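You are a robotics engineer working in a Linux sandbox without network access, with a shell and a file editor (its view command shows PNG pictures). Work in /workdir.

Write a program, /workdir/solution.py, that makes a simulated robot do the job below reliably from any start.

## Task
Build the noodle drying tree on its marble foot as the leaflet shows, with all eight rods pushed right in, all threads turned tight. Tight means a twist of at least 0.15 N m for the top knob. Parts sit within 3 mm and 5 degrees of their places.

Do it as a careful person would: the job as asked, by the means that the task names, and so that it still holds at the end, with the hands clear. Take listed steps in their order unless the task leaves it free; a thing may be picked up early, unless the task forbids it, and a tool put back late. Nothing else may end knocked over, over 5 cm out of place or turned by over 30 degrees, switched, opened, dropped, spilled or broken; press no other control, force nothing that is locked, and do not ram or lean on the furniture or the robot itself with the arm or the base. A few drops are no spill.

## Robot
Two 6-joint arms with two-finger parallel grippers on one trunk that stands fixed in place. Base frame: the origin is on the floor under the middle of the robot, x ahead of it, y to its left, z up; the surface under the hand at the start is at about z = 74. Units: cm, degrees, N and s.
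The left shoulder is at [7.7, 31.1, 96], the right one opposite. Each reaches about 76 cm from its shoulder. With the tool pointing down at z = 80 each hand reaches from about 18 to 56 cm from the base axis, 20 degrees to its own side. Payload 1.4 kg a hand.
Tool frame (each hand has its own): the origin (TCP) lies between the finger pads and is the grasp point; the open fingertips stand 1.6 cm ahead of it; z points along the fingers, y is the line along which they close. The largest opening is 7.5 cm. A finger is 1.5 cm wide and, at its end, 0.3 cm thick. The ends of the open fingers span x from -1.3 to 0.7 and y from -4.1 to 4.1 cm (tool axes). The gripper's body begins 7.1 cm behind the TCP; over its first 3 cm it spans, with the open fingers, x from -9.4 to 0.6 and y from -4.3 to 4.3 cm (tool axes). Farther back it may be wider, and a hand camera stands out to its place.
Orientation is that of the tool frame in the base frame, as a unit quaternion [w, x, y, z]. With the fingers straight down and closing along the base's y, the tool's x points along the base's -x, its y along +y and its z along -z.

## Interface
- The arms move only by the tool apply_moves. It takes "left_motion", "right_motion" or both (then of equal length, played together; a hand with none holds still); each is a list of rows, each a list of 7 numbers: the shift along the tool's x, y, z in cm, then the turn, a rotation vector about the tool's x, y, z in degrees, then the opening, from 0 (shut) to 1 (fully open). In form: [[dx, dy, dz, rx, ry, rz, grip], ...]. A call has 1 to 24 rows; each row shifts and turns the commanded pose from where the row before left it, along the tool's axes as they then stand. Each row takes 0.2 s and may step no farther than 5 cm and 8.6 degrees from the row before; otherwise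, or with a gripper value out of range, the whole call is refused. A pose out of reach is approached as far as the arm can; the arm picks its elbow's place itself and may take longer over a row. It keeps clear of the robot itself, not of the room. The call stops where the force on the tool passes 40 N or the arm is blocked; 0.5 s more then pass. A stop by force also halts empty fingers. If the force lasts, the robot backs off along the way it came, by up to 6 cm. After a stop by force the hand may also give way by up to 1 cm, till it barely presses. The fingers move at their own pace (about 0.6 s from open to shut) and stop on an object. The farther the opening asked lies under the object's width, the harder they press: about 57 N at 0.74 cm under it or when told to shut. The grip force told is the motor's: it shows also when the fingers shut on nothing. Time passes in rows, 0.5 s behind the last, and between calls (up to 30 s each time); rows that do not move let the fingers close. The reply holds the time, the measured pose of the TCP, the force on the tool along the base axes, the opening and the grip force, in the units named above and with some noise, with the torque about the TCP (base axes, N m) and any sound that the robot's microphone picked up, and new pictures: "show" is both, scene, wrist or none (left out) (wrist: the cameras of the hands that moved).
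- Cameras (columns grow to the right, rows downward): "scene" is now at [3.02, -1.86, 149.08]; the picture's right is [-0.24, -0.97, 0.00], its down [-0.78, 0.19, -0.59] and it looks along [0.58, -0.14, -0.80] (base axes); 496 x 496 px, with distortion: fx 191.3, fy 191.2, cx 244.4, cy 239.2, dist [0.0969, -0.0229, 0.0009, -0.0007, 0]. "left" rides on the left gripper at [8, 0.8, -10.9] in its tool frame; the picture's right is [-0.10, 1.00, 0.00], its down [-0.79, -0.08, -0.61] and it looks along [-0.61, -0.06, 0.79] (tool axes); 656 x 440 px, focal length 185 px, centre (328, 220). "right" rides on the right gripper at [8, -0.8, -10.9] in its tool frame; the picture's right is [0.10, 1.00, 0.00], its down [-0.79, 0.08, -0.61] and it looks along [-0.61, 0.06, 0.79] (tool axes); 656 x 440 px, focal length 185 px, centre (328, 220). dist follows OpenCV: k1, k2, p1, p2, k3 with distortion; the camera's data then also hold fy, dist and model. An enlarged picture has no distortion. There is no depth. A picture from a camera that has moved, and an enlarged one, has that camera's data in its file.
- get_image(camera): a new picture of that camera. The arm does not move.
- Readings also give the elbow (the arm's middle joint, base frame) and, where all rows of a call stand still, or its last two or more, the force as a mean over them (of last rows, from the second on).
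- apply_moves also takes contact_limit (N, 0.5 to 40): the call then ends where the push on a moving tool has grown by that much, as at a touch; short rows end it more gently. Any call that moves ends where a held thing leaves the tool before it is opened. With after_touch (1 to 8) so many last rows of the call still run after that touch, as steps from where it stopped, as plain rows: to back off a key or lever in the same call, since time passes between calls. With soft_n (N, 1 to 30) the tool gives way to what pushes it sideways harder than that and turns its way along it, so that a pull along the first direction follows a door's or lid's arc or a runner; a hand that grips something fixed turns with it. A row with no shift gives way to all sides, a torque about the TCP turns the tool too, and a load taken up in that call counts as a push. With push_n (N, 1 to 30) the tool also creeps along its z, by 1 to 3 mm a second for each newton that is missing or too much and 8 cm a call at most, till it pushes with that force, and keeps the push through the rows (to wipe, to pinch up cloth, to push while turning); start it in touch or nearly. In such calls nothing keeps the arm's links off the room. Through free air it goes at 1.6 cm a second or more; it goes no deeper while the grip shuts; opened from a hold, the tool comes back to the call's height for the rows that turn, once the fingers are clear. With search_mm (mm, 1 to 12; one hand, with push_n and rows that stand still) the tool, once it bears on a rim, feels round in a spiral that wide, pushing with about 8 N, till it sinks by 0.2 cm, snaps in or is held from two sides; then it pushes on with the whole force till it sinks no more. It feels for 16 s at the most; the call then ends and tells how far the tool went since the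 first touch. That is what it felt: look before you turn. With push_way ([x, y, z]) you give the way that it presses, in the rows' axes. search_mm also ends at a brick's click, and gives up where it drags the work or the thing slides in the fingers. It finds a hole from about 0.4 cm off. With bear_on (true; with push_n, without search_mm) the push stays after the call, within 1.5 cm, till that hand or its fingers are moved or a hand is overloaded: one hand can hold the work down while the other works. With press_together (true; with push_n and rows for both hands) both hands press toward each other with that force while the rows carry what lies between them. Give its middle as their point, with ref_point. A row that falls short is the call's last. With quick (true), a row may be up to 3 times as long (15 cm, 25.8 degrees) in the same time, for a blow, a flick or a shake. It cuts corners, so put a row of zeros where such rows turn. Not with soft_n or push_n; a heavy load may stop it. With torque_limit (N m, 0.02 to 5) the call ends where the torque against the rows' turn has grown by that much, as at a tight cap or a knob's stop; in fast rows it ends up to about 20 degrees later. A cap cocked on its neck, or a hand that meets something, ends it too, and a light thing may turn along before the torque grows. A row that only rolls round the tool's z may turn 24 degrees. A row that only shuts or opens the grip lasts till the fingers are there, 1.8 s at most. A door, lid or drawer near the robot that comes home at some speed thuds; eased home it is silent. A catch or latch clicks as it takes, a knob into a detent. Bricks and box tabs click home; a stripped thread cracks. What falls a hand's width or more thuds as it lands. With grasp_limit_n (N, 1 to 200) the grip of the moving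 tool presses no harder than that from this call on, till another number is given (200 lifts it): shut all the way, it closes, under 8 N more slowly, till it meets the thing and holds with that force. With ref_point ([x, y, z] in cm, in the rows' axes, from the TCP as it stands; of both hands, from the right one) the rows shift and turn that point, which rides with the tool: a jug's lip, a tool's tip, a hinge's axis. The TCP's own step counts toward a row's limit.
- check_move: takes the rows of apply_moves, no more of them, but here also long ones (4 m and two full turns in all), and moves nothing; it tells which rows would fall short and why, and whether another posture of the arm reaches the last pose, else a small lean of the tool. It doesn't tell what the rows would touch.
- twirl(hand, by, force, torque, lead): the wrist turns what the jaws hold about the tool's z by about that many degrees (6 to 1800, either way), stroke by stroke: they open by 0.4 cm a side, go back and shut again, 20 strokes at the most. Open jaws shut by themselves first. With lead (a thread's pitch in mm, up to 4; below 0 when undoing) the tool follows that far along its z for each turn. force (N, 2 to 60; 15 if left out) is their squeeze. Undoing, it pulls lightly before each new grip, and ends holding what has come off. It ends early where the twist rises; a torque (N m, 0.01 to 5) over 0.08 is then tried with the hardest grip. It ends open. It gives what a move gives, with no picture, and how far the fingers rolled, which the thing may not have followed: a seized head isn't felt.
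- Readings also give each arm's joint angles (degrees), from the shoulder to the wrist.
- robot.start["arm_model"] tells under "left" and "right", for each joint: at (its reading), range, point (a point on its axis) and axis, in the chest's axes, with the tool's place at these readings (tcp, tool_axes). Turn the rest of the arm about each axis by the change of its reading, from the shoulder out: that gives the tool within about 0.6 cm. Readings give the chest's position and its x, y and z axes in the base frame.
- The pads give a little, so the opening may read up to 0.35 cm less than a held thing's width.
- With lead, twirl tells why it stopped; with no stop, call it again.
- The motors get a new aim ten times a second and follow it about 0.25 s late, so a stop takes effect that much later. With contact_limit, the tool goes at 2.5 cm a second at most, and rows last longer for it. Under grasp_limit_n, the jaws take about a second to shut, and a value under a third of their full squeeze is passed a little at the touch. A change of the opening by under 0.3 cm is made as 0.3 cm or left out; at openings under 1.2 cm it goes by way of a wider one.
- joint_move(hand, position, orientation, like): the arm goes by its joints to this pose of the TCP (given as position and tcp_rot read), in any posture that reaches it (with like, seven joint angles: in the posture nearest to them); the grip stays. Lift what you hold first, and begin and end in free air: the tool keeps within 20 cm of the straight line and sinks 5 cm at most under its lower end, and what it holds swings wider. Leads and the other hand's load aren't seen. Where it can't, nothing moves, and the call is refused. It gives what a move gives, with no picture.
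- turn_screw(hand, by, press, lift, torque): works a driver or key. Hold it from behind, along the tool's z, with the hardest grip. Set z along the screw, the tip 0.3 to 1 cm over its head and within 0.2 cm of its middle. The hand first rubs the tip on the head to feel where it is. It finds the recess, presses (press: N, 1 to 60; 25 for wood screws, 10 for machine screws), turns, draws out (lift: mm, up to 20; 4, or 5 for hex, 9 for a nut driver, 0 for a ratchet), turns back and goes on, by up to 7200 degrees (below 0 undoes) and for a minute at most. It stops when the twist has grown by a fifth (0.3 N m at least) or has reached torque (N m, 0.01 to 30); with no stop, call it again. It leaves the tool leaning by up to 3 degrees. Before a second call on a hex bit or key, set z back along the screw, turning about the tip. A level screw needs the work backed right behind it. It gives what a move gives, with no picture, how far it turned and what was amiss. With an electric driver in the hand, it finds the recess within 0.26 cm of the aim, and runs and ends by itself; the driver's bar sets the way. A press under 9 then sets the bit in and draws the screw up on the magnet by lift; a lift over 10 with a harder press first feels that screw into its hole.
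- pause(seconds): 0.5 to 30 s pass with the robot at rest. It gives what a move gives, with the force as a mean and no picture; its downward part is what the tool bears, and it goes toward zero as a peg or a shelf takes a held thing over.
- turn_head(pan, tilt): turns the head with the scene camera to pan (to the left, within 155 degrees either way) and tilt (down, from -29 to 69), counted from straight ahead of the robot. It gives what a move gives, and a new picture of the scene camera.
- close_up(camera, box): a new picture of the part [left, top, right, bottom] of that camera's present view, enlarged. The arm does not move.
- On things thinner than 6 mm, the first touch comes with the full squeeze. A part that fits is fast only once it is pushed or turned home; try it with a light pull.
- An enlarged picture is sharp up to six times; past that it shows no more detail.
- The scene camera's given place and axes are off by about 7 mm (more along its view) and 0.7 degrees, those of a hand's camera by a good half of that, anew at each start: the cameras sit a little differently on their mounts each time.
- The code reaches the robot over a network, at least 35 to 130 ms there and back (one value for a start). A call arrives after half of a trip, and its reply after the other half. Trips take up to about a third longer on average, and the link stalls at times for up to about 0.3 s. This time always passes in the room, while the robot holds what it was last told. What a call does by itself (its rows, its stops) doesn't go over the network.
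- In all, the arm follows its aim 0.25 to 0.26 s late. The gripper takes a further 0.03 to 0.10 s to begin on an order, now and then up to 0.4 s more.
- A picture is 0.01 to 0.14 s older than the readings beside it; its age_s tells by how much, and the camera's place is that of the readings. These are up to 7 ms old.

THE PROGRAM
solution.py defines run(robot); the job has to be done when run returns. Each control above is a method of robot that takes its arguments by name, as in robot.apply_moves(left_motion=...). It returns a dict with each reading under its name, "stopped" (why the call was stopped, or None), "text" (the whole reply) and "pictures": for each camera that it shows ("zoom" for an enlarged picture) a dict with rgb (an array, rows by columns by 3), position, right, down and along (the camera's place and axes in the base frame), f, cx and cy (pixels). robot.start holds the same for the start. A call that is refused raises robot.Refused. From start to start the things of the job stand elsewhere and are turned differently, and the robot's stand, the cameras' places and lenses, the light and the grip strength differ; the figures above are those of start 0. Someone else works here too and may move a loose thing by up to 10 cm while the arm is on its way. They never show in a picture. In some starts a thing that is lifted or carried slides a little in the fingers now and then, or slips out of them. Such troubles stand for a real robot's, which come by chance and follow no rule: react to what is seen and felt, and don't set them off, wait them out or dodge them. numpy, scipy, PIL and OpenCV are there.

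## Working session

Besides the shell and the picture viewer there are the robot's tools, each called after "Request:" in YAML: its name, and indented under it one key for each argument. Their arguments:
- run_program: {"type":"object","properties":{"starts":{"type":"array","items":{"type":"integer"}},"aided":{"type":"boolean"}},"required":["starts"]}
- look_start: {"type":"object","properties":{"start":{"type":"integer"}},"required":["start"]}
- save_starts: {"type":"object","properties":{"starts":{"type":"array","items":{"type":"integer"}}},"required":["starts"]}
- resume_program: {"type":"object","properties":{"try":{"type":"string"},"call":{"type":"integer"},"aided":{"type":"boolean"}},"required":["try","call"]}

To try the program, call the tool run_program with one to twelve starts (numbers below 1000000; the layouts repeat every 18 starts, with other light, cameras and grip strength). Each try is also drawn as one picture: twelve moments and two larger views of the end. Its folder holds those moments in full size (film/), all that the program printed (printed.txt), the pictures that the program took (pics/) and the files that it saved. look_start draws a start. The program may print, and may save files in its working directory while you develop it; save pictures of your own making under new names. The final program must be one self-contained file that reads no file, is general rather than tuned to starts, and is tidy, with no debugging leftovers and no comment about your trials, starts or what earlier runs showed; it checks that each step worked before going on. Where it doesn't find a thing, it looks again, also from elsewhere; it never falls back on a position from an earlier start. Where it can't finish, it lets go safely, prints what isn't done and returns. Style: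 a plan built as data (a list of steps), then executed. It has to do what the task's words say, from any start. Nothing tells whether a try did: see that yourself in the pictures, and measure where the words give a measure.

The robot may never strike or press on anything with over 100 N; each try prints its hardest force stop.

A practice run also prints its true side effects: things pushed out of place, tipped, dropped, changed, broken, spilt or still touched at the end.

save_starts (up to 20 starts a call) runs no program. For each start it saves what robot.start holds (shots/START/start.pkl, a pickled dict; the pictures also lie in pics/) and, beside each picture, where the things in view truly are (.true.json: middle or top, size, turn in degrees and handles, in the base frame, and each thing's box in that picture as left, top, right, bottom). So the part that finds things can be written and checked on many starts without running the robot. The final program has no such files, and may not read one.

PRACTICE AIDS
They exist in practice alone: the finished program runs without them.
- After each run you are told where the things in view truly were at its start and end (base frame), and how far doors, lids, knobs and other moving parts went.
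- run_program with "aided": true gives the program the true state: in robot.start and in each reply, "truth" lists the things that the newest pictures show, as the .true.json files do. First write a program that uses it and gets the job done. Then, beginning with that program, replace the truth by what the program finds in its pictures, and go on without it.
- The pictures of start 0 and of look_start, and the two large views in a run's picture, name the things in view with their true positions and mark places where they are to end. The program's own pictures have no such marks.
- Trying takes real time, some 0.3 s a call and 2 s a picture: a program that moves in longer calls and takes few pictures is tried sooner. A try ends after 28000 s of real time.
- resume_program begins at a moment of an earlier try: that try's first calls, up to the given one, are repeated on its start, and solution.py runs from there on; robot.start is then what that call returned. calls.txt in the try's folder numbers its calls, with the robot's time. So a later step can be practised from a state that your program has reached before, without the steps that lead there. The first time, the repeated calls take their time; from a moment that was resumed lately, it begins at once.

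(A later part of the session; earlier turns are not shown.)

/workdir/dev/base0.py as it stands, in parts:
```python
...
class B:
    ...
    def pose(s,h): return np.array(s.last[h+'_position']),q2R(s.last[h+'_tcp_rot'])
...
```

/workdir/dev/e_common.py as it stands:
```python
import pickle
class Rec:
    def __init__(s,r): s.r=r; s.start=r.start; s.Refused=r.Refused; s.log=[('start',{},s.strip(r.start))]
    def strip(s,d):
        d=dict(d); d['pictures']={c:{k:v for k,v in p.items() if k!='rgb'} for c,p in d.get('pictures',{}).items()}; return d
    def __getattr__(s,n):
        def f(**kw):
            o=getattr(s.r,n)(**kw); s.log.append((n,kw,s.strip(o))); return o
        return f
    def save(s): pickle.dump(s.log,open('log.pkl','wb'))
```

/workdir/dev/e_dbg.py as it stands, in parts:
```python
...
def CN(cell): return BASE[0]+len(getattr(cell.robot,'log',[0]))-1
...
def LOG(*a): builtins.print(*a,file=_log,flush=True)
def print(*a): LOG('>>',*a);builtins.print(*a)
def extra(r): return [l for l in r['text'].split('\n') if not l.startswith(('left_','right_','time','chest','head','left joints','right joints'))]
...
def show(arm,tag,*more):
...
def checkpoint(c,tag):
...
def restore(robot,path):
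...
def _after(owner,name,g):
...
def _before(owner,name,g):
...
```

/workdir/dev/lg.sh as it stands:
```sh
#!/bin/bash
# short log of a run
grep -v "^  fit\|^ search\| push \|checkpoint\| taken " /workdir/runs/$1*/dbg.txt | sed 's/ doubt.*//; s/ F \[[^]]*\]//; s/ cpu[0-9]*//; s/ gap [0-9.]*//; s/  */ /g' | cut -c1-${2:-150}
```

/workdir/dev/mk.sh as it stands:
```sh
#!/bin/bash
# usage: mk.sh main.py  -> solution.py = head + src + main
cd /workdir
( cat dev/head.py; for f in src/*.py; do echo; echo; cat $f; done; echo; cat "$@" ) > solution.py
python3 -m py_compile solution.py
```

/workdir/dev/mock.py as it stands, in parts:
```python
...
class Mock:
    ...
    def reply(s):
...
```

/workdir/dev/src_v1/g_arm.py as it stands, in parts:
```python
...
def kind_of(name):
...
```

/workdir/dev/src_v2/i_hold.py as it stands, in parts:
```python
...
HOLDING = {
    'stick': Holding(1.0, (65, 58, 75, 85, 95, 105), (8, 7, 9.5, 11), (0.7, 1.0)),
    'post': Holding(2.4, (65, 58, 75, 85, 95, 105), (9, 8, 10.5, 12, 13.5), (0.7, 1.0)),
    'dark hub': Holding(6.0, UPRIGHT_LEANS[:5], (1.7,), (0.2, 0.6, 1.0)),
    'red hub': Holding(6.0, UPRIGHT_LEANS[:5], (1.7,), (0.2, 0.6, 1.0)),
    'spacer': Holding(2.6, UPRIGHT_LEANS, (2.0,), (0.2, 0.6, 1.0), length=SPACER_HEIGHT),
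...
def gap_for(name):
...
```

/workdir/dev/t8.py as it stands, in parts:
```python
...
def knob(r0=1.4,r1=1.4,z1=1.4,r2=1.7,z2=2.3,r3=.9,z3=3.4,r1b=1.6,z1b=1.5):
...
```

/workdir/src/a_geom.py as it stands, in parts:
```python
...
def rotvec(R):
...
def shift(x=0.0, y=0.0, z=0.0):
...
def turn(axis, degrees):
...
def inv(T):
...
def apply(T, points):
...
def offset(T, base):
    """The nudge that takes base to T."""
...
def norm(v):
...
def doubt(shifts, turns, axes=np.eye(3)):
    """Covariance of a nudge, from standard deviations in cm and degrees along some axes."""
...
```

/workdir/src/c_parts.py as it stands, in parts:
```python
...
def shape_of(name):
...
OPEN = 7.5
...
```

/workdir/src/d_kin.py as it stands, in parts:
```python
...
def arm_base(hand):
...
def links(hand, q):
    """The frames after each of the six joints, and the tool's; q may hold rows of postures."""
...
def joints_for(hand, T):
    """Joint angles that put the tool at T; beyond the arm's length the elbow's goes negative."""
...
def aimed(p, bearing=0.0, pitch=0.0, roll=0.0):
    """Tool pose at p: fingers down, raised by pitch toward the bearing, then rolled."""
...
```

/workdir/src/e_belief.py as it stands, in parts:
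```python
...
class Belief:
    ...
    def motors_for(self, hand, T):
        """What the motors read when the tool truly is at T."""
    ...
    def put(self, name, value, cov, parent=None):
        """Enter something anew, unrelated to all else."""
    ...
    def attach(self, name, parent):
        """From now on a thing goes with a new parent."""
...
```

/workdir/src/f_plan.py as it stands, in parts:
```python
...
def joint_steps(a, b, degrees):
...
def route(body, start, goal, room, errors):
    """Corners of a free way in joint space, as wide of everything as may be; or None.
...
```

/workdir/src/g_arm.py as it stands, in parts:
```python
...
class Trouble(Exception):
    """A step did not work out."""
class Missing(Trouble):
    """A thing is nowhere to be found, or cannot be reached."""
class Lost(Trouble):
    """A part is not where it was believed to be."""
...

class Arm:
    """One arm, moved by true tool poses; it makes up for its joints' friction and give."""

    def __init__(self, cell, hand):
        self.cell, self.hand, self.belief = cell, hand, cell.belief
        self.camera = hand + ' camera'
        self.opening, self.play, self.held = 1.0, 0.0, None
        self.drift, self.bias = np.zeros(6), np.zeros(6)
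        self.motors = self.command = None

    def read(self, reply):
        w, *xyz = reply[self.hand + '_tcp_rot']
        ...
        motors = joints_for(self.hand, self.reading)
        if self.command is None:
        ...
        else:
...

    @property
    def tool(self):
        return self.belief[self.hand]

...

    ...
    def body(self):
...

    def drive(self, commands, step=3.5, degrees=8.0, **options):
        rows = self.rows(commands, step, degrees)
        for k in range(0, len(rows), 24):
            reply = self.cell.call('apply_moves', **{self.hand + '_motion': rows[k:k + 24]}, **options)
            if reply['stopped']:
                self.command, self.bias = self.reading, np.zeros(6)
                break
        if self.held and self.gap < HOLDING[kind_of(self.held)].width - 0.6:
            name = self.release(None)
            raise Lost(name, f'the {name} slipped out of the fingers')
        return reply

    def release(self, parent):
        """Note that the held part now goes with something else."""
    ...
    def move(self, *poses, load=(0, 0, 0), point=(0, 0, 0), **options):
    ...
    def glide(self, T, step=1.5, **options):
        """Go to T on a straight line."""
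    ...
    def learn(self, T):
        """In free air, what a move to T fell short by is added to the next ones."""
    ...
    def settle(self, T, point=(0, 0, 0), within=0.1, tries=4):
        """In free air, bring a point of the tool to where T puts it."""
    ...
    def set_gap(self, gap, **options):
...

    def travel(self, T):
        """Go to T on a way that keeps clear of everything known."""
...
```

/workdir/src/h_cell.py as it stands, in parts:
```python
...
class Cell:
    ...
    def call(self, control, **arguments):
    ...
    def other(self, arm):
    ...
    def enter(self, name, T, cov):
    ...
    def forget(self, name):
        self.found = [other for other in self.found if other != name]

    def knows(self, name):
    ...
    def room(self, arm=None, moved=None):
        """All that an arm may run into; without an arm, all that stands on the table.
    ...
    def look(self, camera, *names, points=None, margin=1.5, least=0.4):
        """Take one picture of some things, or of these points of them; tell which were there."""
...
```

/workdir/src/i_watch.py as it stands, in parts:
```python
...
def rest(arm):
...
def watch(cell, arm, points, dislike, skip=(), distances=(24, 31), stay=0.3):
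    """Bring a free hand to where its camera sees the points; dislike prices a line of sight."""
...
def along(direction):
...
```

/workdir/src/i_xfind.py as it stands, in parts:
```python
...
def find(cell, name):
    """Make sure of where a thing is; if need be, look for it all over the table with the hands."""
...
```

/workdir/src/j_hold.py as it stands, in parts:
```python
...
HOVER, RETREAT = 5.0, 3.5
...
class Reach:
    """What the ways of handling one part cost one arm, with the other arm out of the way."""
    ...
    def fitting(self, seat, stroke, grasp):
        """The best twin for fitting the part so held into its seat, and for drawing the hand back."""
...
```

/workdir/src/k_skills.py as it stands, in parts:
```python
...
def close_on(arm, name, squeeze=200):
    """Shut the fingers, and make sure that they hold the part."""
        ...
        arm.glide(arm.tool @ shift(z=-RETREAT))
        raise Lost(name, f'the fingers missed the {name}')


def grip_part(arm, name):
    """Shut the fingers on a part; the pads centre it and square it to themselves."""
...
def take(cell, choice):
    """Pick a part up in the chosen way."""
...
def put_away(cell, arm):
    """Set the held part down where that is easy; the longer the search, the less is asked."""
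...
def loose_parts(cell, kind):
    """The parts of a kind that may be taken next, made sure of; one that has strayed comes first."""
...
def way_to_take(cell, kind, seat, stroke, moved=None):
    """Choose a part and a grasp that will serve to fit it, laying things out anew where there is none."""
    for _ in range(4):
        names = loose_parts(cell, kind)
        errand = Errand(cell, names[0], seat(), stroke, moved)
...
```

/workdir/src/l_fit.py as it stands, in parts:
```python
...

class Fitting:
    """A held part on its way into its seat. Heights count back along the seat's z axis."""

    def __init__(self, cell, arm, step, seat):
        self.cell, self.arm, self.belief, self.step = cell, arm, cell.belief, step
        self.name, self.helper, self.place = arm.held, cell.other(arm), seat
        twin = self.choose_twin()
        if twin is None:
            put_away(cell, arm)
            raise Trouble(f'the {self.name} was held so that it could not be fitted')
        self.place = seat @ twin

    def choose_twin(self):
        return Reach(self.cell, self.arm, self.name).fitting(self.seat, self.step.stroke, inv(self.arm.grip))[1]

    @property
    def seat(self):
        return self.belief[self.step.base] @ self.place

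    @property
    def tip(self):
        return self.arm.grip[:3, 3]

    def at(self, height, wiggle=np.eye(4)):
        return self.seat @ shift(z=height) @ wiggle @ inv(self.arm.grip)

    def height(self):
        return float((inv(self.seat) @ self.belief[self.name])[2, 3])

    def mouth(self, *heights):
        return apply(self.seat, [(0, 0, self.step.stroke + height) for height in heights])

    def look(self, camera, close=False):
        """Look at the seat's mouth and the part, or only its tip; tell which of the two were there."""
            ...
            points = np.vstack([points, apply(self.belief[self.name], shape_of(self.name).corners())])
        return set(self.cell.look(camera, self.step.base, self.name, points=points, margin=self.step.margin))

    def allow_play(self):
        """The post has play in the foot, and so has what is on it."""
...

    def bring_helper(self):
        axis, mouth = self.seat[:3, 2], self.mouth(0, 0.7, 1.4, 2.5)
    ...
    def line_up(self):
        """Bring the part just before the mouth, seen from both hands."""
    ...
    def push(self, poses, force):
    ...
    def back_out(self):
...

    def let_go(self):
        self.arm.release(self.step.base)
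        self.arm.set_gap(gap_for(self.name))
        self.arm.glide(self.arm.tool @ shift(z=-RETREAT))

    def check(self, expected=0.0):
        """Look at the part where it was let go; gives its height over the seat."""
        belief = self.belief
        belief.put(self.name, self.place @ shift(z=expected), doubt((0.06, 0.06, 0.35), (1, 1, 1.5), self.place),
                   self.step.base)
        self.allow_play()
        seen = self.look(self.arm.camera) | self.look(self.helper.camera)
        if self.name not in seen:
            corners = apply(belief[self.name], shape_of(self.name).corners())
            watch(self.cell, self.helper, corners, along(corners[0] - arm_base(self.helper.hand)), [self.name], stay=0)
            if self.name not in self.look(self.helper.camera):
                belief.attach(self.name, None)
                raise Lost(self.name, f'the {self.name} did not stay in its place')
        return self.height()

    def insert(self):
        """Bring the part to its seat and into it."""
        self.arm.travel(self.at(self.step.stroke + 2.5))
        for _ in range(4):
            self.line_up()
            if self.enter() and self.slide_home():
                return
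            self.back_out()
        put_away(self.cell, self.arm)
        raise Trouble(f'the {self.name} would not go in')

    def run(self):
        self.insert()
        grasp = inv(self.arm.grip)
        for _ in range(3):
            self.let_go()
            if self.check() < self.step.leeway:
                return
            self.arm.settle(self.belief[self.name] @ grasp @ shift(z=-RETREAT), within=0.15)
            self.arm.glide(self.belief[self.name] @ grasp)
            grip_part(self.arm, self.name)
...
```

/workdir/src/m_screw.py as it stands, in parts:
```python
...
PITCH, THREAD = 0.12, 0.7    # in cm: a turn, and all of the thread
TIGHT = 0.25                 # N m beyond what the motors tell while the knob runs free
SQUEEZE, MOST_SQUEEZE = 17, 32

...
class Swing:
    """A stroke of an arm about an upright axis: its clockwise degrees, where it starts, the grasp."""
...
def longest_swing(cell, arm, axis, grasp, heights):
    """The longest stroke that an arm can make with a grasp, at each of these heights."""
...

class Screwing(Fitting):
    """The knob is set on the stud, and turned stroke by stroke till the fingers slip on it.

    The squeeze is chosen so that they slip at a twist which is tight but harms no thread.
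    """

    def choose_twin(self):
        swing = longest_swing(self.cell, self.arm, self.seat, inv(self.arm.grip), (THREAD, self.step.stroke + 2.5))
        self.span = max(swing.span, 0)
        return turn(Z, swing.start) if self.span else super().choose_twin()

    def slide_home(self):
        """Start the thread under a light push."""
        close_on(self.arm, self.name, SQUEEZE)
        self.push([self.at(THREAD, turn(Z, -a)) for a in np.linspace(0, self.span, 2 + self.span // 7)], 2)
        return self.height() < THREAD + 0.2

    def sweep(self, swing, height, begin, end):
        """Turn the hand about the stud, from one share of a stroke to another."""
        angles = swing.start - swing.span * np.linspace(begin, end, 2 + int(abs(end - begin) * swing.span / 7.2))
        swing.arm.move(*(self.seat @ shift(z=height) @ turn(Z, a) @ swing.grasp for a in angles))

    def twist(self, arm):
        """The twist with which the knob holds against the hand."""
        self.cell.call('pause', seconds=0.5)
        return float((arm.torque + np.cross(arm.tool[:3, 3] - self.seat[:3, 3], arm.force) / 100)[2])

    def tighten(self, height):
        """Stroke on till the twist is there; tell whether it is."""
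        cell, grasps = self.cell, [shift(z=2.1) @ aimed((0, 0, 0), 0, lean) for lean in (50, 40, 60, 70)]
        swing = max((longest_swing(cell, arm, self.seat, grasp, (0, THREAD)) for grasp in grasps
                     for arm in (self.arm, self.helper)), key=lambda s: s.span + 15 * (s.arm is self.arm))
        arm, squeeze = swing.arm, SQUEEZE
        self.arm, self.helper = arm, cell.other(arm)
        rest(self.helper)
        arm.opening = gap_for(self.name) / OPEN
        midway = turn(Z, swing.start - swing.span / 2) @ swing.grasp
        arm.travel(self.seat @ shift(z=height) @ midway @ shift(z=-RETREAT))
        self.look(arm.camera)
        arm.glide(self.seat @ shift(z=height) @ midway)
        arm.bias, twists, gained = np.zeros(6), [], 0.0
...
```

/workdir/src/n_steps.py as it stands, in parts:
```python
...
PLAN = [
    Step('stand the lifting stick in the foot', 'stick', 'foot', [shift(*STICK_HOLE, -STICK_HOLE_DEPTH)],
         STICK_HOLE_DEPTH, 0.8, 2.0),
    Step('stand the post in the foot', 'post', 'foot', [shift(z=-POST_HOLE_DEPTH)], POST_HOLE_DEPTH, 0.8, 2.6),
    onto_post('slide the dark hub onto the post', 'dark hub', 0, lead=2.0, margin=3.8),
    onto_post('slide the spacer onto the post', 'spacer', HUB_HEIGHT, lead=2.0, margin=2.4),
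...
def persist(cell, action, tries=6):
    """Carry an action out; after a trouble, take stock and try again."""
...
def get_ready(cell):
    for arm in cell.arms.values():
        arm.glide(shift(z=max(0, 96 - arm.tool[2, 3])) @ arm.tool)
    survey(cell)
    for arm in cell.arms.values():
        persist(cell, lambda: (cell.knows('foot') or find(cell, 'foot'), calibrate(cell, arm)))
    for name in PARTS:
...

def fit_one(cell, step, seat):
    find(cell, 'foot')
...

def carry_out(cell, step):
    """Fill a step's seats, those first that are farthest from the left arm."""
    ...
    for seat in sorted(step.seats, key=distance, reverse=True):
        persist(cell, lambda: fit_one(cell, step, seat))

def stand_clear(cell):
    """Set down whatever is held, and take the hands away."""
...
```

```bash
cd /workdir; python3 - <<'E'
p='src/l_fit.py';s=open(p).read()
a=s.index('class Fitting:');b=s.index('    @property\n    def seat')
s=s[:a]+'''class Fitting:
    """The filling of one seat. Heights count back along the seat's z axis."""

    def __init__(self, cell, step, place):
        self.cell, self.belief, self.step, self.place = cell, cell.belief, step, place
        self.arm = self.name = self.grasp = None

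    @property
    def helper(self):
        return self.cell.other(self.arm)

'''+s[b:]
s=s.replace('''    def look(self, camera, close=False):''','''    def look(self, camera, close=False, least=0.4):''')
s=s.replace('''        return set(self.cell.look(camera, self.step.base, self.name, points=points, margin=self.step.margin))''',
'''        names = self.step.base, self.name
        return set(self.cell.look(camera, *names, points=points, margin=self.step.margin, least=least))''')
s=s.replace('''    def bring_helper(self):''','''    def choose_twin(self):
        return Reach(self.cell, self.arm, self.name).fitting(self.seat, self.step.stroke, inv(self.arm.grip))[1]

    def fetch(self):
        """Have the part in a hand, held so that it can go in."""
        cell, step = self.cell, self.step
        if not any(arm.held and kind_of(arm.held) == step.part for arm in cell.arms.values()):
            take(cell, way_to_take(cell, step.part, lambda: self.seat, step.stroke))
        self.arm = next(arm for arm in cell.arms.values() if arm.held)
        self.name = self.arm.held
        rest(self.helper)
        twin = self.choose_twin()
        if twin is None:
            put_away(cell, self.arm)
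            raise Trouble(f'the {self.name} was held so that it could not be fitted')
        self.place, self.grasp = self.place @ twin, inv(self.arm.grip)

    def bring_helper(self):''')
a=s.index('    def let_go(self):')
s=s[:a]+'''    def let_go(self):
        self.grasp = inv(self.arm.grip)
        self.arm.release(self.step.base)
        self.arm.set_gap(gap_for(self.name))
        self.arm.glide(self.arm.tool @ shift(z=-RETREAT))

    def insert(self):
        """Bring the part to its seat and into it."""
        self.arm.travel(self.at(self.step.stroke + 2.5))
        for _ in range(4):
            self.line_up()
            if self.enter() and self.slide_home():
                return self.let_go()
            self.back_out()
        put_away(self.cell, self.arm)
        raise Trouble(f'the {self.name} would not go in')

    def check(self, *expected):
        """Look for the part where it was let go, at one height after another; gives its height over the seat."""
        belief, cameras = self.belief, (self.arm.camera, self.helper.camera)
        self.allow_play()
        for second_view, height in itertools.product((False, True), expected):
            belief.put(self.name, self.place @ shift(z=height), doubt((0.06, 0.06, 0.35), (1, 1, 1.5), self.place),
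                       self.step.base)
            if second_view:
                corners = apply(belief[self.name], shape_of(self.name).corners())
                watch(self.cell, self.helper, corners, along(corners[0] - arm_base(self.helper.hand)), [self.name])
            if any([self.name in self.look(camera, least=0.55) for camera in cameras]):
                return self.height()
        raise Lost(self.name, f'the {self.name} did not stay in its place')

    def finish(self):
        """Make sure that the part is right home; if it is not, take hold again and push."""
        arm = self.arm
        for _ in range(3):
            if self.check(0, self.height()) < self.step.leeway:
                return
            hold = self.belief[self.name] @ self.grasp
            arm.set_gap(gap_for(self.name))
            arm.travel(hold @ shift(z=-RETREAT))
            arm.settle(hold @ shift(z=-RETREAT), within=0.15)
            arm.glide(hold)
            grip_part(arm, self.name)
            self.slide_home()
            self.let_go()
        raise Missing(f'the {self.name} does not go right home')

    def run(self):
        """Go on from wherever the last attempt got to."""
        find(self.cell, 'foot')
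        if self.belief.parents.get(self.name) != self.step.base:
            self.fetch()
            try:
                self.insert()
            except Slipped:
                if norm((inv(self.seat) @ self.belief[self.name])[:2, 3]) > 0.6 or self.height() > self.step.stroke + 1:
                    raise
                print(f'The {self.name} slipped at the mouth of its seat.')
                self.belief.attach(self.name, self.step.base)
                self.arm.set_gap(gap_for(self.name))
                self.arm.glide(self.arm.tool @ shift(z=-RETREAT))
        self.finish()
'''
open(p,'w').write(s)

p='src/m_screw.py';s=open(p).read()
s=s.replace('''TIGHT = 0.25                 # N m beyond what the motors tell while the knob runs free
SQUEEZE, MOST_SQUEEZE = 17, 32''','''SNUG, TIGHT = 0.07, 0.25     # N m beyond what the motors tell while the knob runs free
SQUEEZE, MOST_SQUEEZE = 18, 36''')
a=s.index('class Screwing')
s=s[:a]+'''class Screwing(Fitting):
    """The knob is set on the stud and turned, stroke by stroke, with the hand swinging round it.

    The squeeze is kept so low that the fingers would slip before the twist could harm the thread.
    """

    def __init__(self, *arguments):
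        super().__init__(*arguments)
        self.swing, self.twists = None, [0.0]

    def choose_twin(self):
        swing = longest_swing(self.cell, self.arm, self.seat, inv(self.arm.grip), (THREAD, self.step.stroke + 2.5))
        self.swing = Swing(max(swing.span, 0), 0, self.arm, swing.grasp)
        return turn(Z, swing.start) if self.swing.span else super().choose_twin()

    def slide_home(self):
        """Start the thread under a light push."""
        rest(self.helper)
        close_on(self.arm, self.name, SQUEEZE)
        span = self.swing.span
        self.push([self.at(THREAD, turn(Z, -a)) for a in np.linspace(0, span, 2 + span // 7)], 2)
        return self.height() < THREAD + 0.2

    def hand_at(self, height, degrees):
        return self.seat @ shift(z=max(height, 0)) @ turn(Z, self.swing.start - degrees) @ self.swing.grasp

    def stroke_angle(self):
        """How far into its stroke the hand is."""
        middle = self.swing.span / 2
        return middle - rotvec(self.arm.tool @ inv(self.hand_at(0, middle)))[2]

    def sweep(self, height, degrees):
        """Swing the hand round the stud to an angle of its stroke."""
        begin = self.stroke_angle()
        angles = np.linspace(begin, degrees, 2 + int(abs(degrees - begin) / 7.2))[1:]
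        self.arm.move(*(self.hand_at(height, a) for a in angles))

    def draw_back(self, height):
        self.arm.set_gap(gap_for(self.name))
        self.sweep(height, self.swing.span / 2)
        self.arm.glide(self.arm.tool @ shift(z=-RETREAT))

    def let_go(self):
        self.arm.move(self.arm.tool)
        self.arm.release(self.step.base)
        self.draw_back(THREAD)

    def twist(self):
        """The twist with which the knob holds against the hand, less what the joints' friction shows."""
        arm = self.arm
        self.twists.append((arm.torque + np.cross(arm.tool[:3, 3] - self.seat[:3, 3], arm.force) / 100)[2])
        return self.twists[-1] - np.clip(np.median(self.twists), 0, 0.1)

    def take_hold(self, height):
        """Bring the hand that can make the longest strokes round the knob."""
        grasps = [shift(z=2.1) @ aimed((0, 0, 0), 0, lean) @ shift(x=0.3) for lean in (50, 40, 60, 70)]
        swings = [longest_swing(self.cell, arm, self.seat, grasp, (0, THREAD))
                  for grasp in grasps for arm in (self.arm, self.helper)]
        self.swing = max(swings, key=lambda swing: swing.span + 15 * (swing.arm is self.arm))
        self.arm = arm = self.swing.arm
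        rest(self.helper)
        arm.opening = gap_for(self.name) / OPEN
        arm.travel(self.hand_at(height, self.swing.span / 2) @ shift(z=-RETREAT))
        self.look(arm.camera)
        arm.glide(self.hand_at(height, self.swing.span / 2))
        arm.bias = np.zeros(6)

    def stroke(self, height, angles, squeeze, enough):
        """Turn the knob from angle to angle till it holds with enough twist; gives the last twist."""
        self.sweep(height, angles[0])
        close_on(self.arm, self.name, squeeze)
        for degrees in angles[1:]:
            self.sweep(height, degrees)
            twist = self.twist() if self.arm.grips(self.name) else 2 * SNUG
            if twist > enough or not self.arm.grips(self.name):
                break
        self.arm.set_gap(gap_for(self.name) - 0.7)
        return twist

    def tighten(self, height):
        """Run the knob down in long strokes, and tighten it in short ones; tell whether it came tight."""
        self.take_hold(height)
        span, twist, squeeze = self.swing.span, 0.0, SQUEEZE
        while twist < TIGHT and squeeze <= MOST_SQUEEZE:
            if twist > SNUG:
                twist = self.stroke(height, span / 2 + np.arange(-21, 22, 7), squeeze, TIGHT)
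                squeeze += 2
            else:
                twist = self.stroke(height, np.linspace(0, span, 2 + span // 30), squeeze, SNUG)
                height -= PITCH * self.stroke_angle() / 360
                squeeze += 2 * (height < -0.2)
        self.draw_back(height)
        return twist >= TIGHT

    def finish(self):
        height = self.check(THREAD, 0)
        for _ in range(3):
            tight = self.tighten(min(height, THREAD))
            self.bring_helper()
            height = self.check(0, THREAD)
            if tight and height < self.step.leeway:
                return
        raise Missing('the knob did not come tight')
'''
open(p,'w').write(s)

p='src/n_steps.py';s=open(p).read()
a=s.index('def fit_one');b=s.index('def carry_out')
s=s[:a]+s[b:]
s=s.replace("persist(cell, lambda: fit_one(cell, step, seat))","persist(cell, step.skill(cell, step, seat).run)")
open(p,'w').write(s)

p='src/g_arm.py';s=open(p).read()
s=s.replace('''class Arm:
''','''class Slipped(Lost):
    """A part has left the fingers."""


class Arm:
''')
s=s.replace('''            if reply['stopped']:
                self.command, self.bias = self.reading, np.zeros(6)
                break
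        if self.held and self.gap < HOLDING[kind_of(self.held)].width - 0.6:
            name = self.release(None)
            raise Lost(name, f'the {name} slipped out of the fingers')
        return reply
''','''            if cut_short := bool(reply['stopped'] or 'out of reach' in reply['text']):
                self.command, self.bias, self.adrift = self.reading, np.zeros(6), True
                break
        if self.held and not self.grips(self.held):
            name = self.release(None)
            raise Slipped(name, f'the {name} slipped out of the fingers')
        return not cut_short

    def grips(self, name):
        return self.gap > HOLDING[kind_of(name)].width - 0.6
''')
s=s.replace('''    def drive(self, commands, step=3.5, degrees=8.0, **options):
''','''    def drive(self, commands, step=3.5, degrees=8.0, **options):
        """Send the command through some poses; tell whether it got to the last."""
''')
s=s.replace('''        self.motors = self.command = None
''','''        self.motors = self.command = None
        self.adrift = False    # after a call that was cut short, the commanded pose is known only roughly
''')
a=s.index('    def travel(self, T):')
s=s[:a]+'''    def way_to(self, T):
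        """Tool poses on a way to T that keeps clear of everything known."""
        start, goal = self.joints, joints_for(self.hand, T)
        errors = np.array([start - self.motors, goal - self.belief.motors_for(self.hand, T)])
        way = route(self.body(), start, goal, self.cell.room(self), errors)
        if way is None:
            raise Trouble(f'no free way for the {self.hand} arm')
        poses = [self.tool]
        for a, b in zip(way, way[1:]):
            fine = [links(self.hand, q)[-1] for q in joint_steps(a, b, 1.0)]
            for this, following in zip(fine, fine[1:] + [None]):
                d = offset(following, poses[-1]) if following is not None else np.full(6, np.inf)
                if norm(d[:3]) > 3.3 or norm(d[3:]) > 7.5:
                    poses.append(this)
        return poses[1:]

    def travel(self, T):
        for _ in range(3):
            self.move(*self.way_to(T), step=4.5, degrees=8.5)
            if norm(offset(T, self.tool)[:3]) < 2.5 and norm(offset(T, self.tool)[3:]) < 8:
                return self.learn(T)
        raise Trouble(f'the {self.hand} arm was held up')
'''
open(p,'w').write(s)

p='src/h_cell.py';s=open(p).read()
s=s.replace('''        self.found = [other for other in self.found if other != name]
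''','''        if name in self.found:
            self.found.remove(name)
            self.belief.attach(name, None)
''')
open(p,'w').write(s)

p='src/k_skills.py';s=open(p).read()
s=s.replace('''        raise Lost(name, f'the fingers missed the {name}')''','''        text = f'the fingers missed the {name}'
        raise Trouble(text) if arm.belief.parents[name] else Lost(name, text)''')
s=s.replace('''    for _ in range(4):
        names = loose_parts(cell, kind)''','''    for arm in cell.arms.values():
        if arm.held:
            put_away(cell, arm)
    for _ in range(4):
        names = loose_parts(cell, kind)''')
open(p,'w').write(s)
E
grep -n "adrift" src/*.py; grep -n "fit_one\|twist\|Fitting\|Screwing" dev/*.py | grep -v "^dev/t\|^dev/e[0-9]" | cut -c1-220
```

```text
src/g_arm.py:38:        self.adrift = False    # after a call that was cut short, the commanded pose is known only roughly
src/g_arm.py:114:                self.command, self.bias, self.adrift = self.reading, np.zeros(6), True
dev/e_dbg.py:65:_after(Fitting,'push',lambda r,f,p,force:show(f.arm,f' push {force:.1f} n{len(p)}',miss(f)))
dev/e_dbg.py:66:_after(Fitting,'line_up',lambda r,f:show(f.arm,'lined',miss(f),'doubt',np.sqrt(np.diag(f.belief.doubt(f.name,f.step.base)))))
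dev/e_dbg.py:67:_after(Fitting,'check',lambda r,f,*a:show(f.arm,'CHECK '+f.name,miss(f),'doubt',np.sqrt(np.diag(f.belief.doubt(f.name,f.step.base)))[:3]))
dev/e_dbg.py:68:_after(Screwing,'twist',lambda r,f,a:show(a,f'twist {r:.2f}',a.cell.last[a.hand+'_finger_force']))
dev/e_dbg.py:72:_before(_G,'fit_one',lambda c,st,seat:checkpoint(c,st.part+' '+str([k for k,s in enumerate(st.seats) if s is seat])))
dev/mock.py:63:Fitting.slide_home=_sh
```

```bash
cd /workdir; python3 - <<'E'
p='src/m_screw.py';s=open(p).read()
s=s.replace('''        self.arm.move(self.arm.tool)
        self.arm.release''','''        self.swing.grasp = inv(self.arm.grip)
        self.arm.move(self.arm.tool)
        self.arm.release''')
open(p,'w').write(s)
p='dev/e_dbg.py';s=open(p).read()
s=s.replace("""_after(Screwing,'twist',lambda r,f,a:show(a,f'twist {r:.2f}',a.cell.last[a.hand+'_finger_force']))""",
"""_after(Screwing,'twist',lambda r,f:LOG(f'   tw c{CN(f.cell)} {r:.2f} at {f.stroke_angle():.0f} grip',f.cell.last[f.arm.hand+'_finger_force'],'knob in tool',(inv(f.arm.tool)@f.seat@shift(z=2.1+f._h))[:3,3]))
_before(Screwing,'stroke',lambda f,h,*a:setattr(f,'_h',max(h,0)))
_after(Screwing,'stroke',lambda r,f,h,angles,sq,en:LOG(f'stroke c{CN(f.cell)} h {h:.2f} {angles[0]:.0f}..{f.stroke_angle():.0f}/{angles[-1]:.0f} sq {sq} twist {r:.2f}'))""")
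s=s.replace("""_before(_G,'fit_one',lambda c,st,seat:checkpoint(c,st.part+' '+str([k for k,s in enumerate(st.seats) if s is seat])))""",
"""_before(Fitting,'run',lambda f:f.name or checkpoint(f.cell,f.step.part+' '+str([k for k,s in enumerate(f.step.seats) if s is f.place])))
def go_on(cell,first,last=8):
    try:
        for step in PLAN[first:last]: carry_out(cell,step);print('Done:',step.text)
    except Trouble as t: print('Stopped',t)
    stand_clear(cell)""")
open(p,'w').write(s)
E
cat > dev/e_x.py <<'E'
def main(robot):
    c=restore(robot,'/workdir/runs/028_start23/ck_245.pkl')
    a=c.arms['left'];r0=robot.start
    LOG('cmd-read',offset(a.command,a.reading))
    for k in range(2):
        r=c.call('joint_move',hand='left',position=list(r0['left_position']),orientation=list(r0['left_tcp_rot']),like=list(r0['left_joint angles']))
        LOG(r0['time'],r0['left_position'],r0['left_tcp_rot'],r0['left_joint angles']);LOG(r['time'],r['left_position'],r['left_tcp_rot'],r['left_joint angles'],extra(r))
    w,*x=r0['left_tcp_rot'];a.command=pose(r0['left_position'],Rotation.from_quat([*x,w]).as_matrix())
    go_on(c,5,6)
E
dev/mk.sh /dev/null; OMP_NUM_THREADS=1 timeout 550 python3 dev/mock.py 4 2>&1 | tail -30; dev/mk.sh dev/e_common.py dev/e_dbg.py dev/e_x.py
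```

```text
Traceback (most recent call last):
  File "/workdir/dev/mock.py", line 73, in <module>
    try: run(m)
         ~~~^^^
  File "/workdir/src/n_steps.py", line 103, in run
    get_ready(cell)
    ~~~~~~~~~^^^^^^
  File "/workdir/src/n_steps.py", line 63, in get_ready
    survey(cell)
    ~~~~~~^^^^^^
  File "/workdir/src/i_xfind.py", line 73, in survey
    plan = scene_from_above(cell)
  File "/workdir/dev/mock.py", line 34, in _sfa
    p=stored(K)[0];p.name='scene camera';p.bend=inv(cell.belief['scene camera'])@p.camera;return p
      ~~~~~~^^^
  File "<string>", line 18, in stored
  File "/workdir/src/c_wfind.py", line 19, in view_from_above
    eye = views[0].camera[:3, 3]
          ~~~~~^^^
IndexError: list index out of range
=== start 4
time 7 pics 0 calls 4 cpu 1
```

```bash
cd /workdir; sed -n 1,25p dev/sv.py; cat dev/mock3.py; find runs -name "*.png" | grep -v film.png | wc -l; ls shots | wc -l; ls shots/3/pics; du -sh runs shots
```

```text
exec(open('/workdir/dev/load.py').read())
def plan_view(views, low, high, scale=12.0):
    eye = views[0].camera[:3, 3]
    size = np.round((np.array(high) - low) * scale).astype(int)[::-1]
    picture = {'rgb': np.zeros((size[1], size[0], 3), np.uint8), 'f': scale * (eye[2] - 75),
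               'cx': (high[1] - eye[1]) * scale, 'cy': (high[0] - eye[0]) * scale}
    plan = View(picture, frame(eye, -Z, -Y), views[0].name)
    rays = plan.ray(np.stack(np.meshgrid(*map(np.arange, size)), axis=-1).astype(float))
    for view in views:
        pixels = view.project(eye + 100 * rays)
        seen = view.inside(pixels)
        plan.rgb[seen] = cv2.remap(view.rgb, pixels.astype(np.float32), None, cv2.INTER_CUBIC)[seen]
    return plan
def survey(k,run='015'):
    d=glob.glob(f'/workdir/runs/{run}_start{k}')[0]
    vs=[loadview(f) for f in sorted(glob.glob(d+'/pics/*zoom.png'))]
    sc=[v for v in vs if v.size[0]==v.size[1]];hd=[v for v in vs if v.size[0]!=v.size[1]]
    return plan_view(sc,(14,-76),(80,58)),hd,json.load(open(f'/workdir/shots/{k%18}/pics/000_scene.true.json'))['things']
KS=(0,1,4,5,7,8,10,16)
if __name__=='__main__':
    P=[survey(k) for k in KS]
    sheet([p[0].rgb for p in P[:2]],'/tmp/a.png',1,1)
    sheet([p[0].rgb for p in P[2:]],'/tmp/b.png',2,.55)
"""mock from the true layout: mock3.py K [K..]; env ERR_L / ERR_R = wrist offsets"""
exec(open('/workdir/dev/mock.py').read().rsplit("if __name__",1)[0])
N={'foot':'marble foot','post':'noodle post','stick':'lifting stick','spacer':'hub spacer','knob':'top knob'}
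def seen(run,call):
    S=[s for s in pickle.load(open(run+'/shots.pkl','rb')) if (s['call'] or 1e9)<=call];return S[-1]['poses']
def world(K,P):
    m=Mock(K);c=Cell(m);c.table=Convex(np.array([(x,y,z) for x in (10,95) for y in (-75,70) for z in (0,150)]))
    for n,T in P.items():
        if n not in SIDE: c.enter(n,T,doubt(.1,.3))
    for a in c.arms.values(): a.glide(shift(z=max(0, 96 - a.tool[2, 3])) @ a.tool);rest(a)
    return c
def play(cell,steps=PLAN):
    try:
        lay_out(cell,PLAN[:6]);print('laid out')
        for st in steps: carry_out(cell,st)
        print('ALL DONE')
    except Trouble as t: print('STOPPED',t)
    except Exception: traceback.print_exc()
    m=cell.robot;print('time',round(m.t),'pics',m.pics,'calls',m.n,'cpu',round(time.process_time()))
if __name__=='__main__':
    run=sys.argv[1];K=int(run.split('start')[1]);play(world(K,seen(run,int(sys.argv[2]))))
4
18
000_left.json
000_left.png
000_left.true.json
000_right.json
000_right.png
000_right.true.json
000_scene.json
000_scene.png
000_scene.true.json
485M	runs
65M	shots
```

```bash
cd /workdir; OMP_NUM_THREADS=1 timeout 550 python3 dev/mock3.py runs/028_start23 30 2>&1 | tail -30
```

```text
TAKE t9 cpu3 spacer right cost 0.20 [0.259 0.    2.966] skew 0 lean -15
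  SET DOWN spacer [ 24.    -24.     74.972] [0. 0. 1.] 0
  inspect spacer right
TAKE t25 cpu5 red hub right cost 0.49 [0.  0.  2.7] skew 0 lean 0
  SET DOWN red hub [ 26.    -16.     74.976] [0. 0. 1.] 0
  inspect red hub right
TAKE t43 cpu8 spacer left cost 0.39 [-0.574  0.     2.819] skew 0 lean 35
  SET DOWN spacer [ 32.    -10.     74.977] [0. 0. 1.] 0
STOPPED the knob lies where it cannot be taken
time 69 pics 8 calls 39 cpu 50
```

```bash
cd /workdir; dev/lg.sh 028_start23 | head -8; grep " search" runs/028_start23/dbg.txt | head -24;  OMP_NUM_THREADS=1 timeout 550 python3 dev/mock3.py runs/028_start23 83 2>&1 | tail -30
```

```text
TAKE c47 spacer right cost 0.33 [0.16 0. 2.58] skew 0 lean -15
SET DOWN spacer [ 24. -24. 74.96] [0. 0. 1.] 0
TAKE c64 red hub right cost 0.51 [0. 0. 2.7] skew 0 lean 0
SET DOWN red hub [ 26. -16. 74.97] [0. 0. 1.] 0
TAKE c83 stick right cost 1.24 [-1.18 0. 8.55] skew 0 lean 65
c100 t173 lined right p [35.11 4.34 86.23] [-0.02 -0.01 2.53 -0.14 0.06 -0.16]
c110 t185 CHECK stick right p [35.83 1.51 85.3 ] [-0.03 -0.04 0. -0.12 0. -0.52]
>> Done: stand the lifting stick in the foot.
 search1 c24 scene foot mark 0.97 [38.86 11.55 75.28] tilt 0
 search3 c24 scene post board mark 0.83 [ 33.97 -20.36  74.2 ] tilt 0
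 search5 c24 scene rod board mark 0.81 [32.96 35.2  74.33] tilt 0
 search7 c24 scene leaflet mark 0.91 [ 54.5  -21.53  76.88] tilt 0
 search17 c24 scene stick mark 0.81 [ 38.77 -17.7   75.76] tilt 90
 search19 c24 scene red hub mark 0.91 [ 22.56 -15.44  76.13] tilt 1
 search21 c24 scene dark hub mark 0.81 [24.93 -4.62 76.26] tilt 16
 search23 c24 scene knob mark 0.72 [ 27.04 -31.54  76.45] tilt 103
 search25 c24 scene post mark 0.75 [ 43.93 -20.49  76.15] tilt 90
 search27 c24 scene spacer mark 0.78 [ 21.24 -30.32  76.78] tilt 1
 search39 c42 right stick mark 0.81 [ 38.53 -17.67  76.04] tilt 90
 search44 c43 right post mark 0.82 [ 43.81 -20.57  76.2 ] tilt 90
 search49 c45 right dark hub mark 0.87 [24.81 -4.61 76.26] tilt 16
 search53 c47 right spacer mark 0.94 [ 21.   -30.29  76.93] tilt 1
 search61 c62 right spacer mark 0.80 [ 24.03 -23.87  76.6 ] tilt 0
 search67 c64 right red hub mark 0.94 [ 22.27 -15.39  76.32] tilt 1
 search74 c80 right red hub mark 0.93 [ 25.97 -16.25  76.35] tilt 0
 search77 c83 right knob mark 0.90 [ 26.69 -31.64  76.59] tilt 0
TAKE t9 cpu6 spacer left cost 0.40 [-0.574  0.     2.819] skew 0 lean 35
  SET DOWN spacer [ 32.    -10.     74.954] [0. 0. 1.] 0
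STOPPED the knob lies where it cannot be taken
time 29 pics 2 calls 15 cpu 49
```

```bash
cd /workdir; OMP_NUM_THREADS=1 timeout 550 python3 dev/mock3.py runs/028_start23 88 2>&1 | tail -30
```

```text
laid out
TAKE t9 cpu5 stick right cost 1.28 [-1.178  0.     8.549] skew 0 lean 65
TAKE t36 cpu7 post right cost 1.79 [-1.102  0.    14.189] skew 0 lean 58
TAKE t67 cpu9 dark hub left cost 4.55 [-0.574  0.     2.519] skew 0 lean 35
TAKE t105 cpu14 spacer left cost 1.11 [-0.707  0.     2.707] skew 0 lean 45
TAKE t136 cpu15 red hub left cost 0.70 [-0.574  0.     2.519] skew 0 lean 35
TAKE t171 cpu20 knob left cost 1.63 [-0.566  0.     2.666] skew 0 lean 45
TAKE t237 cpu27 rod 8 left cost 0.98 [-1.25  0.    7.5 ] skew 0 lean 90
TAKE t268 cpu31 rod 5 left cost 0.85 [-1.25  0.    7.5 ] skew 0 lean 90
TAKE t302 cpu36 rod 2 left cost 1.28 [-1.207  0.     9.824] skew 0 lean 75
TAKE t341 cpu42 rod 7 left cost 1.67 [-1.083  0.     8.125] skew 0 lean 60
TAKE t382 cpu49 rod 4 left cost 2.51 [-1.104  0.     6.913] skew 0 lean 118
TAKE t417 cpu54 rod 6 left cost 0.67 [-1.207  0.     7.824] skew 0 lean 75
TAKE t455 cpu59 rod 3 left cost 0.66 [-1.207  0.     7.824] skew 0 lean 75
TAKE t493 cpu64 rod 1 left cost 3.47 [1.207 0.    7.824] skew 0 lean -75
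ALL DONE
time 530 pics 115 calls 251 cpu 66
```

Request:
resume_program:
  try: "028_start23"
  call: 245

```text
start 23: the program ran to its end; ended at 716 s after 194 calls; force stops 0; side effects: none; picture: runs/029_start23/film.png
truly, at the start (base frame, cm): marble foot middle [38.8, 11.3, 75.6], turned -78.0 degrees; noodle post middle [43.6, -20.7, 76.2], turned -92.0 degrees; dark hub middle [24.8, -4.7, 76.1], turned 169.0 degrees; hub spacer middle [20.9, -30.3, 76.7], turned -95.0 degrees; red hub middle [22.3, -15.4, 76.3], turned 155.0 degrees; drying rod middle [21.5, 33.1, 76.3], turned 10.0 degrees; drying rod middle [24.9, 33.7, 76.3], turned 10.0 degrees; drying rod middle [28.2, 34.4, 76.3], turned 10.0 degrees; drying rod middle [31.6, 35.0, 76.3], turned 10.0 degrees; drying rod middle [34.9, 35.6, 76.3], turned 10.0 degrees; drying rod middle [38.2, 36.2, 76.3], turned 10.0 degrees; drying rod middle [41.6, 36.8, 76.3], turned 10.0 degrees; drying rod middle [44.9, 37.4, 76.3], turned 10.0 degrees; lifting stick middle [38.2, -19.2, 76.3], turned -82.0 degrees; top knob middle [26.6, -31.6, 76.7], turned 177.0 degrees; rod board middle [33.2, 35.3, 75.1], turned -80.0 degrees
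truly, at the end (base frame, cm): marble foot middle [38.8, 11.3, 75.6], turned -78.0 degrees; noodle post middle [38.8, 11.3, 87.3], turned 10.0 degrees; dark hub middle [38.8, 11.2, 91.3], turned -80.0 degrees; red hub middle [38.8, 11.2, 97.3], turned -35.0 degrees; drying rod middle [21.5, 33.1, 76.3], turned 10.0 degrees; drying rod middle [24.9, 33.7, 76.3], turned 10.0 degrees; drying rod middle [28.2, 34.4, 76.3], turned 10.0 degrees; drying rod middle [31.6, 35.0, 76.3], turned 10.0 degrees; drying rod middle [34.9, 35.6, 76.3], turned 10.0 degrees; drying rod middle [38.2, 36.2, 76.3], turned 10.0 degrees; drying rod middle [41.6, 36.8, 76.3], turned 10.0 degrees; drying rod middle [44.9, 37.4, 76.3], turned 10.0 degrees; lifting stick middle [35.0, 5.4, 82.0], turned 102.0 degrees; top knob middle [38.8, 11.3, 100.3], turned -86.0 degrees; rod board middle [33.2, 35.3, 75.1], turned -80.0 degrees
Done: screw the knob on tight
```

```bash
cd /workdir; grep -v "^  fit\|^ search" runs/029_start23/dbg.txt | sed 's/ doubt.*//; s/  */ /g' | cut -c1-190 | awk 'NR<=24 || !/^ tw/ || NR>95' | head -110
```

```text
cmd-read [-0.01 0.02 0.14 -0.16 -0.41 -0.24]
393.9 [37.53, 12.29, 102.02] [0.31, 0.29, 0.903, -0.07] [29.8, -4.4, 0.0, 104.7, 42.6, 89.5, -5.7]
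394.8 [37.54, 12.27, 102.02] [0.31, 0.29, 0.903, -0.07] [29.8, -4.4, 0.0, 104.7, 42.6, 89.5, -5.7] []
393.9 [37.53, 12.29, 102.02] [0.31, 0.29, 0.903, -0.07] [29.8, -4.4, 0.0, 104.7, 42.6, 89.5, -5.7]
395.5 [37.54, 12.27, 102.02] [0.31, 0.29, 0.903, -0.07] [29.8, -4.4, 0.0, 104.7, 42.6, 89.5, -5.7] []
== checkpoint knob [0] call 247
TAKE c247 cpu2 knob left cost 1.73 [-0.57 0. 2.67] skew 0 lean 45
c260 t419 cpu4 taken left p [ 25.9 -29.46 82.19] F [ 0.3 -1.5 -1. ] gap 3.2 [ 0.17 0. -0.05 -0.07 0.32 -0.07]
c272 t436 cpu7 lined left p [ 38.66 10.98 102.94] F [-0.5 0.3 -0.2] gap 3.2 [-0.08 0.06 1.6 0.11 0.13 -0.34]
c276 t441 cpu7 push 0.5 n4 left p [ 38.69 10.99 102.03] F [ 0.4 -1. 2.1] gap 3.2 [-0.05 0.04 0.69 -0.05 0.14 0.21]
c280 t454 cpu7 push 2.0 n20 left p [ 39.14 11.75 101.85] F [-1.8 -0.1 0.7] gap 3.28 [ 0.01 0.01 0.51 0.6 0.05 -129.96]
c286 t459 cpu8 CHECK knob left p [ 36.54 12.72 104.66] F [ 0.2 -0.3 -0.1] gap 4.88 [ 0.01 0.01 0.66 -0.06 -0.18 -0. ]
 tw c292 0.04 at 28 grip 15.1 knob in tool [-0.55 0.03 0.01]
 tw c293 0.00 at 56 grip 15.9 knob in tool [-0.59 -0.04 0.04]
 tw c294 -0.00 at 84 grip 15.2 knob in tool [-0.62 -0. -0.03]
 tw c295 -0.04 at 112 grip 15.0 knob in tool [-0.62 0.1 -0.15]
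 tw c296 -0.01 at 140 grip 15.1 knob in tool [-0.72 0.03 -0.09]
stroke c297 h 0.66 0..140/140 sq 18 twist -0.01
 tw c300 0.01 at 28 grip 15.3 knob in tool [-0.46 0.11 -0.03]
 tw c301 -0.00 at 56 grip 15.2 knob in tool [-0.51 0.01 0.05]
 tw c302 0.01 at 84 grip 15.5 knob in tool [-0.51 -0.05 -0. ]
 tw c303 0.02 at 112 grip 15.6 knob in tool [-0.57 -0. -0.02]
 tw c304 0.02 at 140 grip 15.4 knob in tool [-0.65 0.12 -0.05]
stroke c305 h 0.62 0..140/140 sq 18 twist 0.02
stroke c313 h 0.57 0..140/140 sq 18 twist -0.04
stroke c321 h 0.52 0..140/140 sq 18 twist -0.03
stroke c329 h 0.48 0..140/140 sq 18 twist 0.01
stroke c337 h 0.43 0..140/140 sq 18 twist 0.01
stroke c345 h 0.38 0..140/140 sq 18 twist -0.01
stroke c353 h 0.34 0..140/140 sq 18 twist -0.01
stroke c361 h 0.29 0..140/140 sq 18 twist -0.02
stroke c369 h 0.24 0..140/140 sq 18 twist 0.00
stroke c377 h 0.20 0..140/140 sq 18 twist -0.01
stroke c385 h 0.15 0..140/140 sq 18 twist -0.00
stroke c393 h 0.10 0..140/140 sq 18 twist -0.01
stroke c401 h 0.06 0..140/140 sq 18 twist -0.01
 tw c404 -0.00 at 28 grip 14.6 knob in tool [-0.54 -0.17 0.34]
 tw c405 -0.01 at 56 grip 14.5 knob in tool [-0.58 -0.06 0.44]
 tw c406 0.19 at 83 grip 15.7 knob in tool [-0.6 0.01 0.41]
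stroke c407 h 0.01 0..84/140 sq 18 twist 0.19
 tw c410 0.15 at 55 grip 15.1 knob in tool [-0.55 -0.11 0.39]
 tw c411 0.14 at 62 grip 15.2 knob in tool [-0.51 -0.09 0.39]
 tw c412 0.21 at 69 grip 15.2 knob in tool [-0.51 -0.1 0.4 ]
 tw c413 0.19 at 76 grip 15.9 knob in tool [-0.5 -0.1 0.33]
 tw c414 0.19 at 83 grip 15.6 knob in tool [-0.43 0.01 0.25]
 tw c415 0.23 at 90 grip 14.9 knob in tool [-0.46 0.13 0.3 ]
stroke c416 h -0.02 49..90/91 sq 18 twist 0.23
 tw c419 0.21 at 55 grip 17.8 knob in tool [-0.58 -0.15 0.34]
 tw c420 0.19 at 62 grip 16.9 knob in tool [-0.58 -0.1 0.4 ]
 tw c421 0.20 at 69 grip 17.4 knob in tool [-0.53 -0.07 0.45]
 tw c422 0.23 at 76 grip 16.4 knob in tool [-0.54 -0.1 0.37]
 tw c423 0.11 at 83 grip 17.4 knob in tool [-0.51 -0.06 0.28]
 tw c424 0.13 at 90 grip 17.2 knob in tool [-0.51 0.05 0.28]
stroke c425 h -0.02 49..91/91 sq 20 twist 0.13
 tw c428 0.26 at 55 grip 21.2 knob in tool [-0.53 -0.12 0.43]
stroke c429 h -0.02 49..56/91 sq 22 twist 0.26
c436 t704 cpu12 CHECK knob left p [ 35.24 13. 102.11] F [0.9 0.4 0.1] gap 4.88 [-0. 0.01 -0.02 0.38 -0.16 -0.01]
>> Done: screw the knob on tight
```

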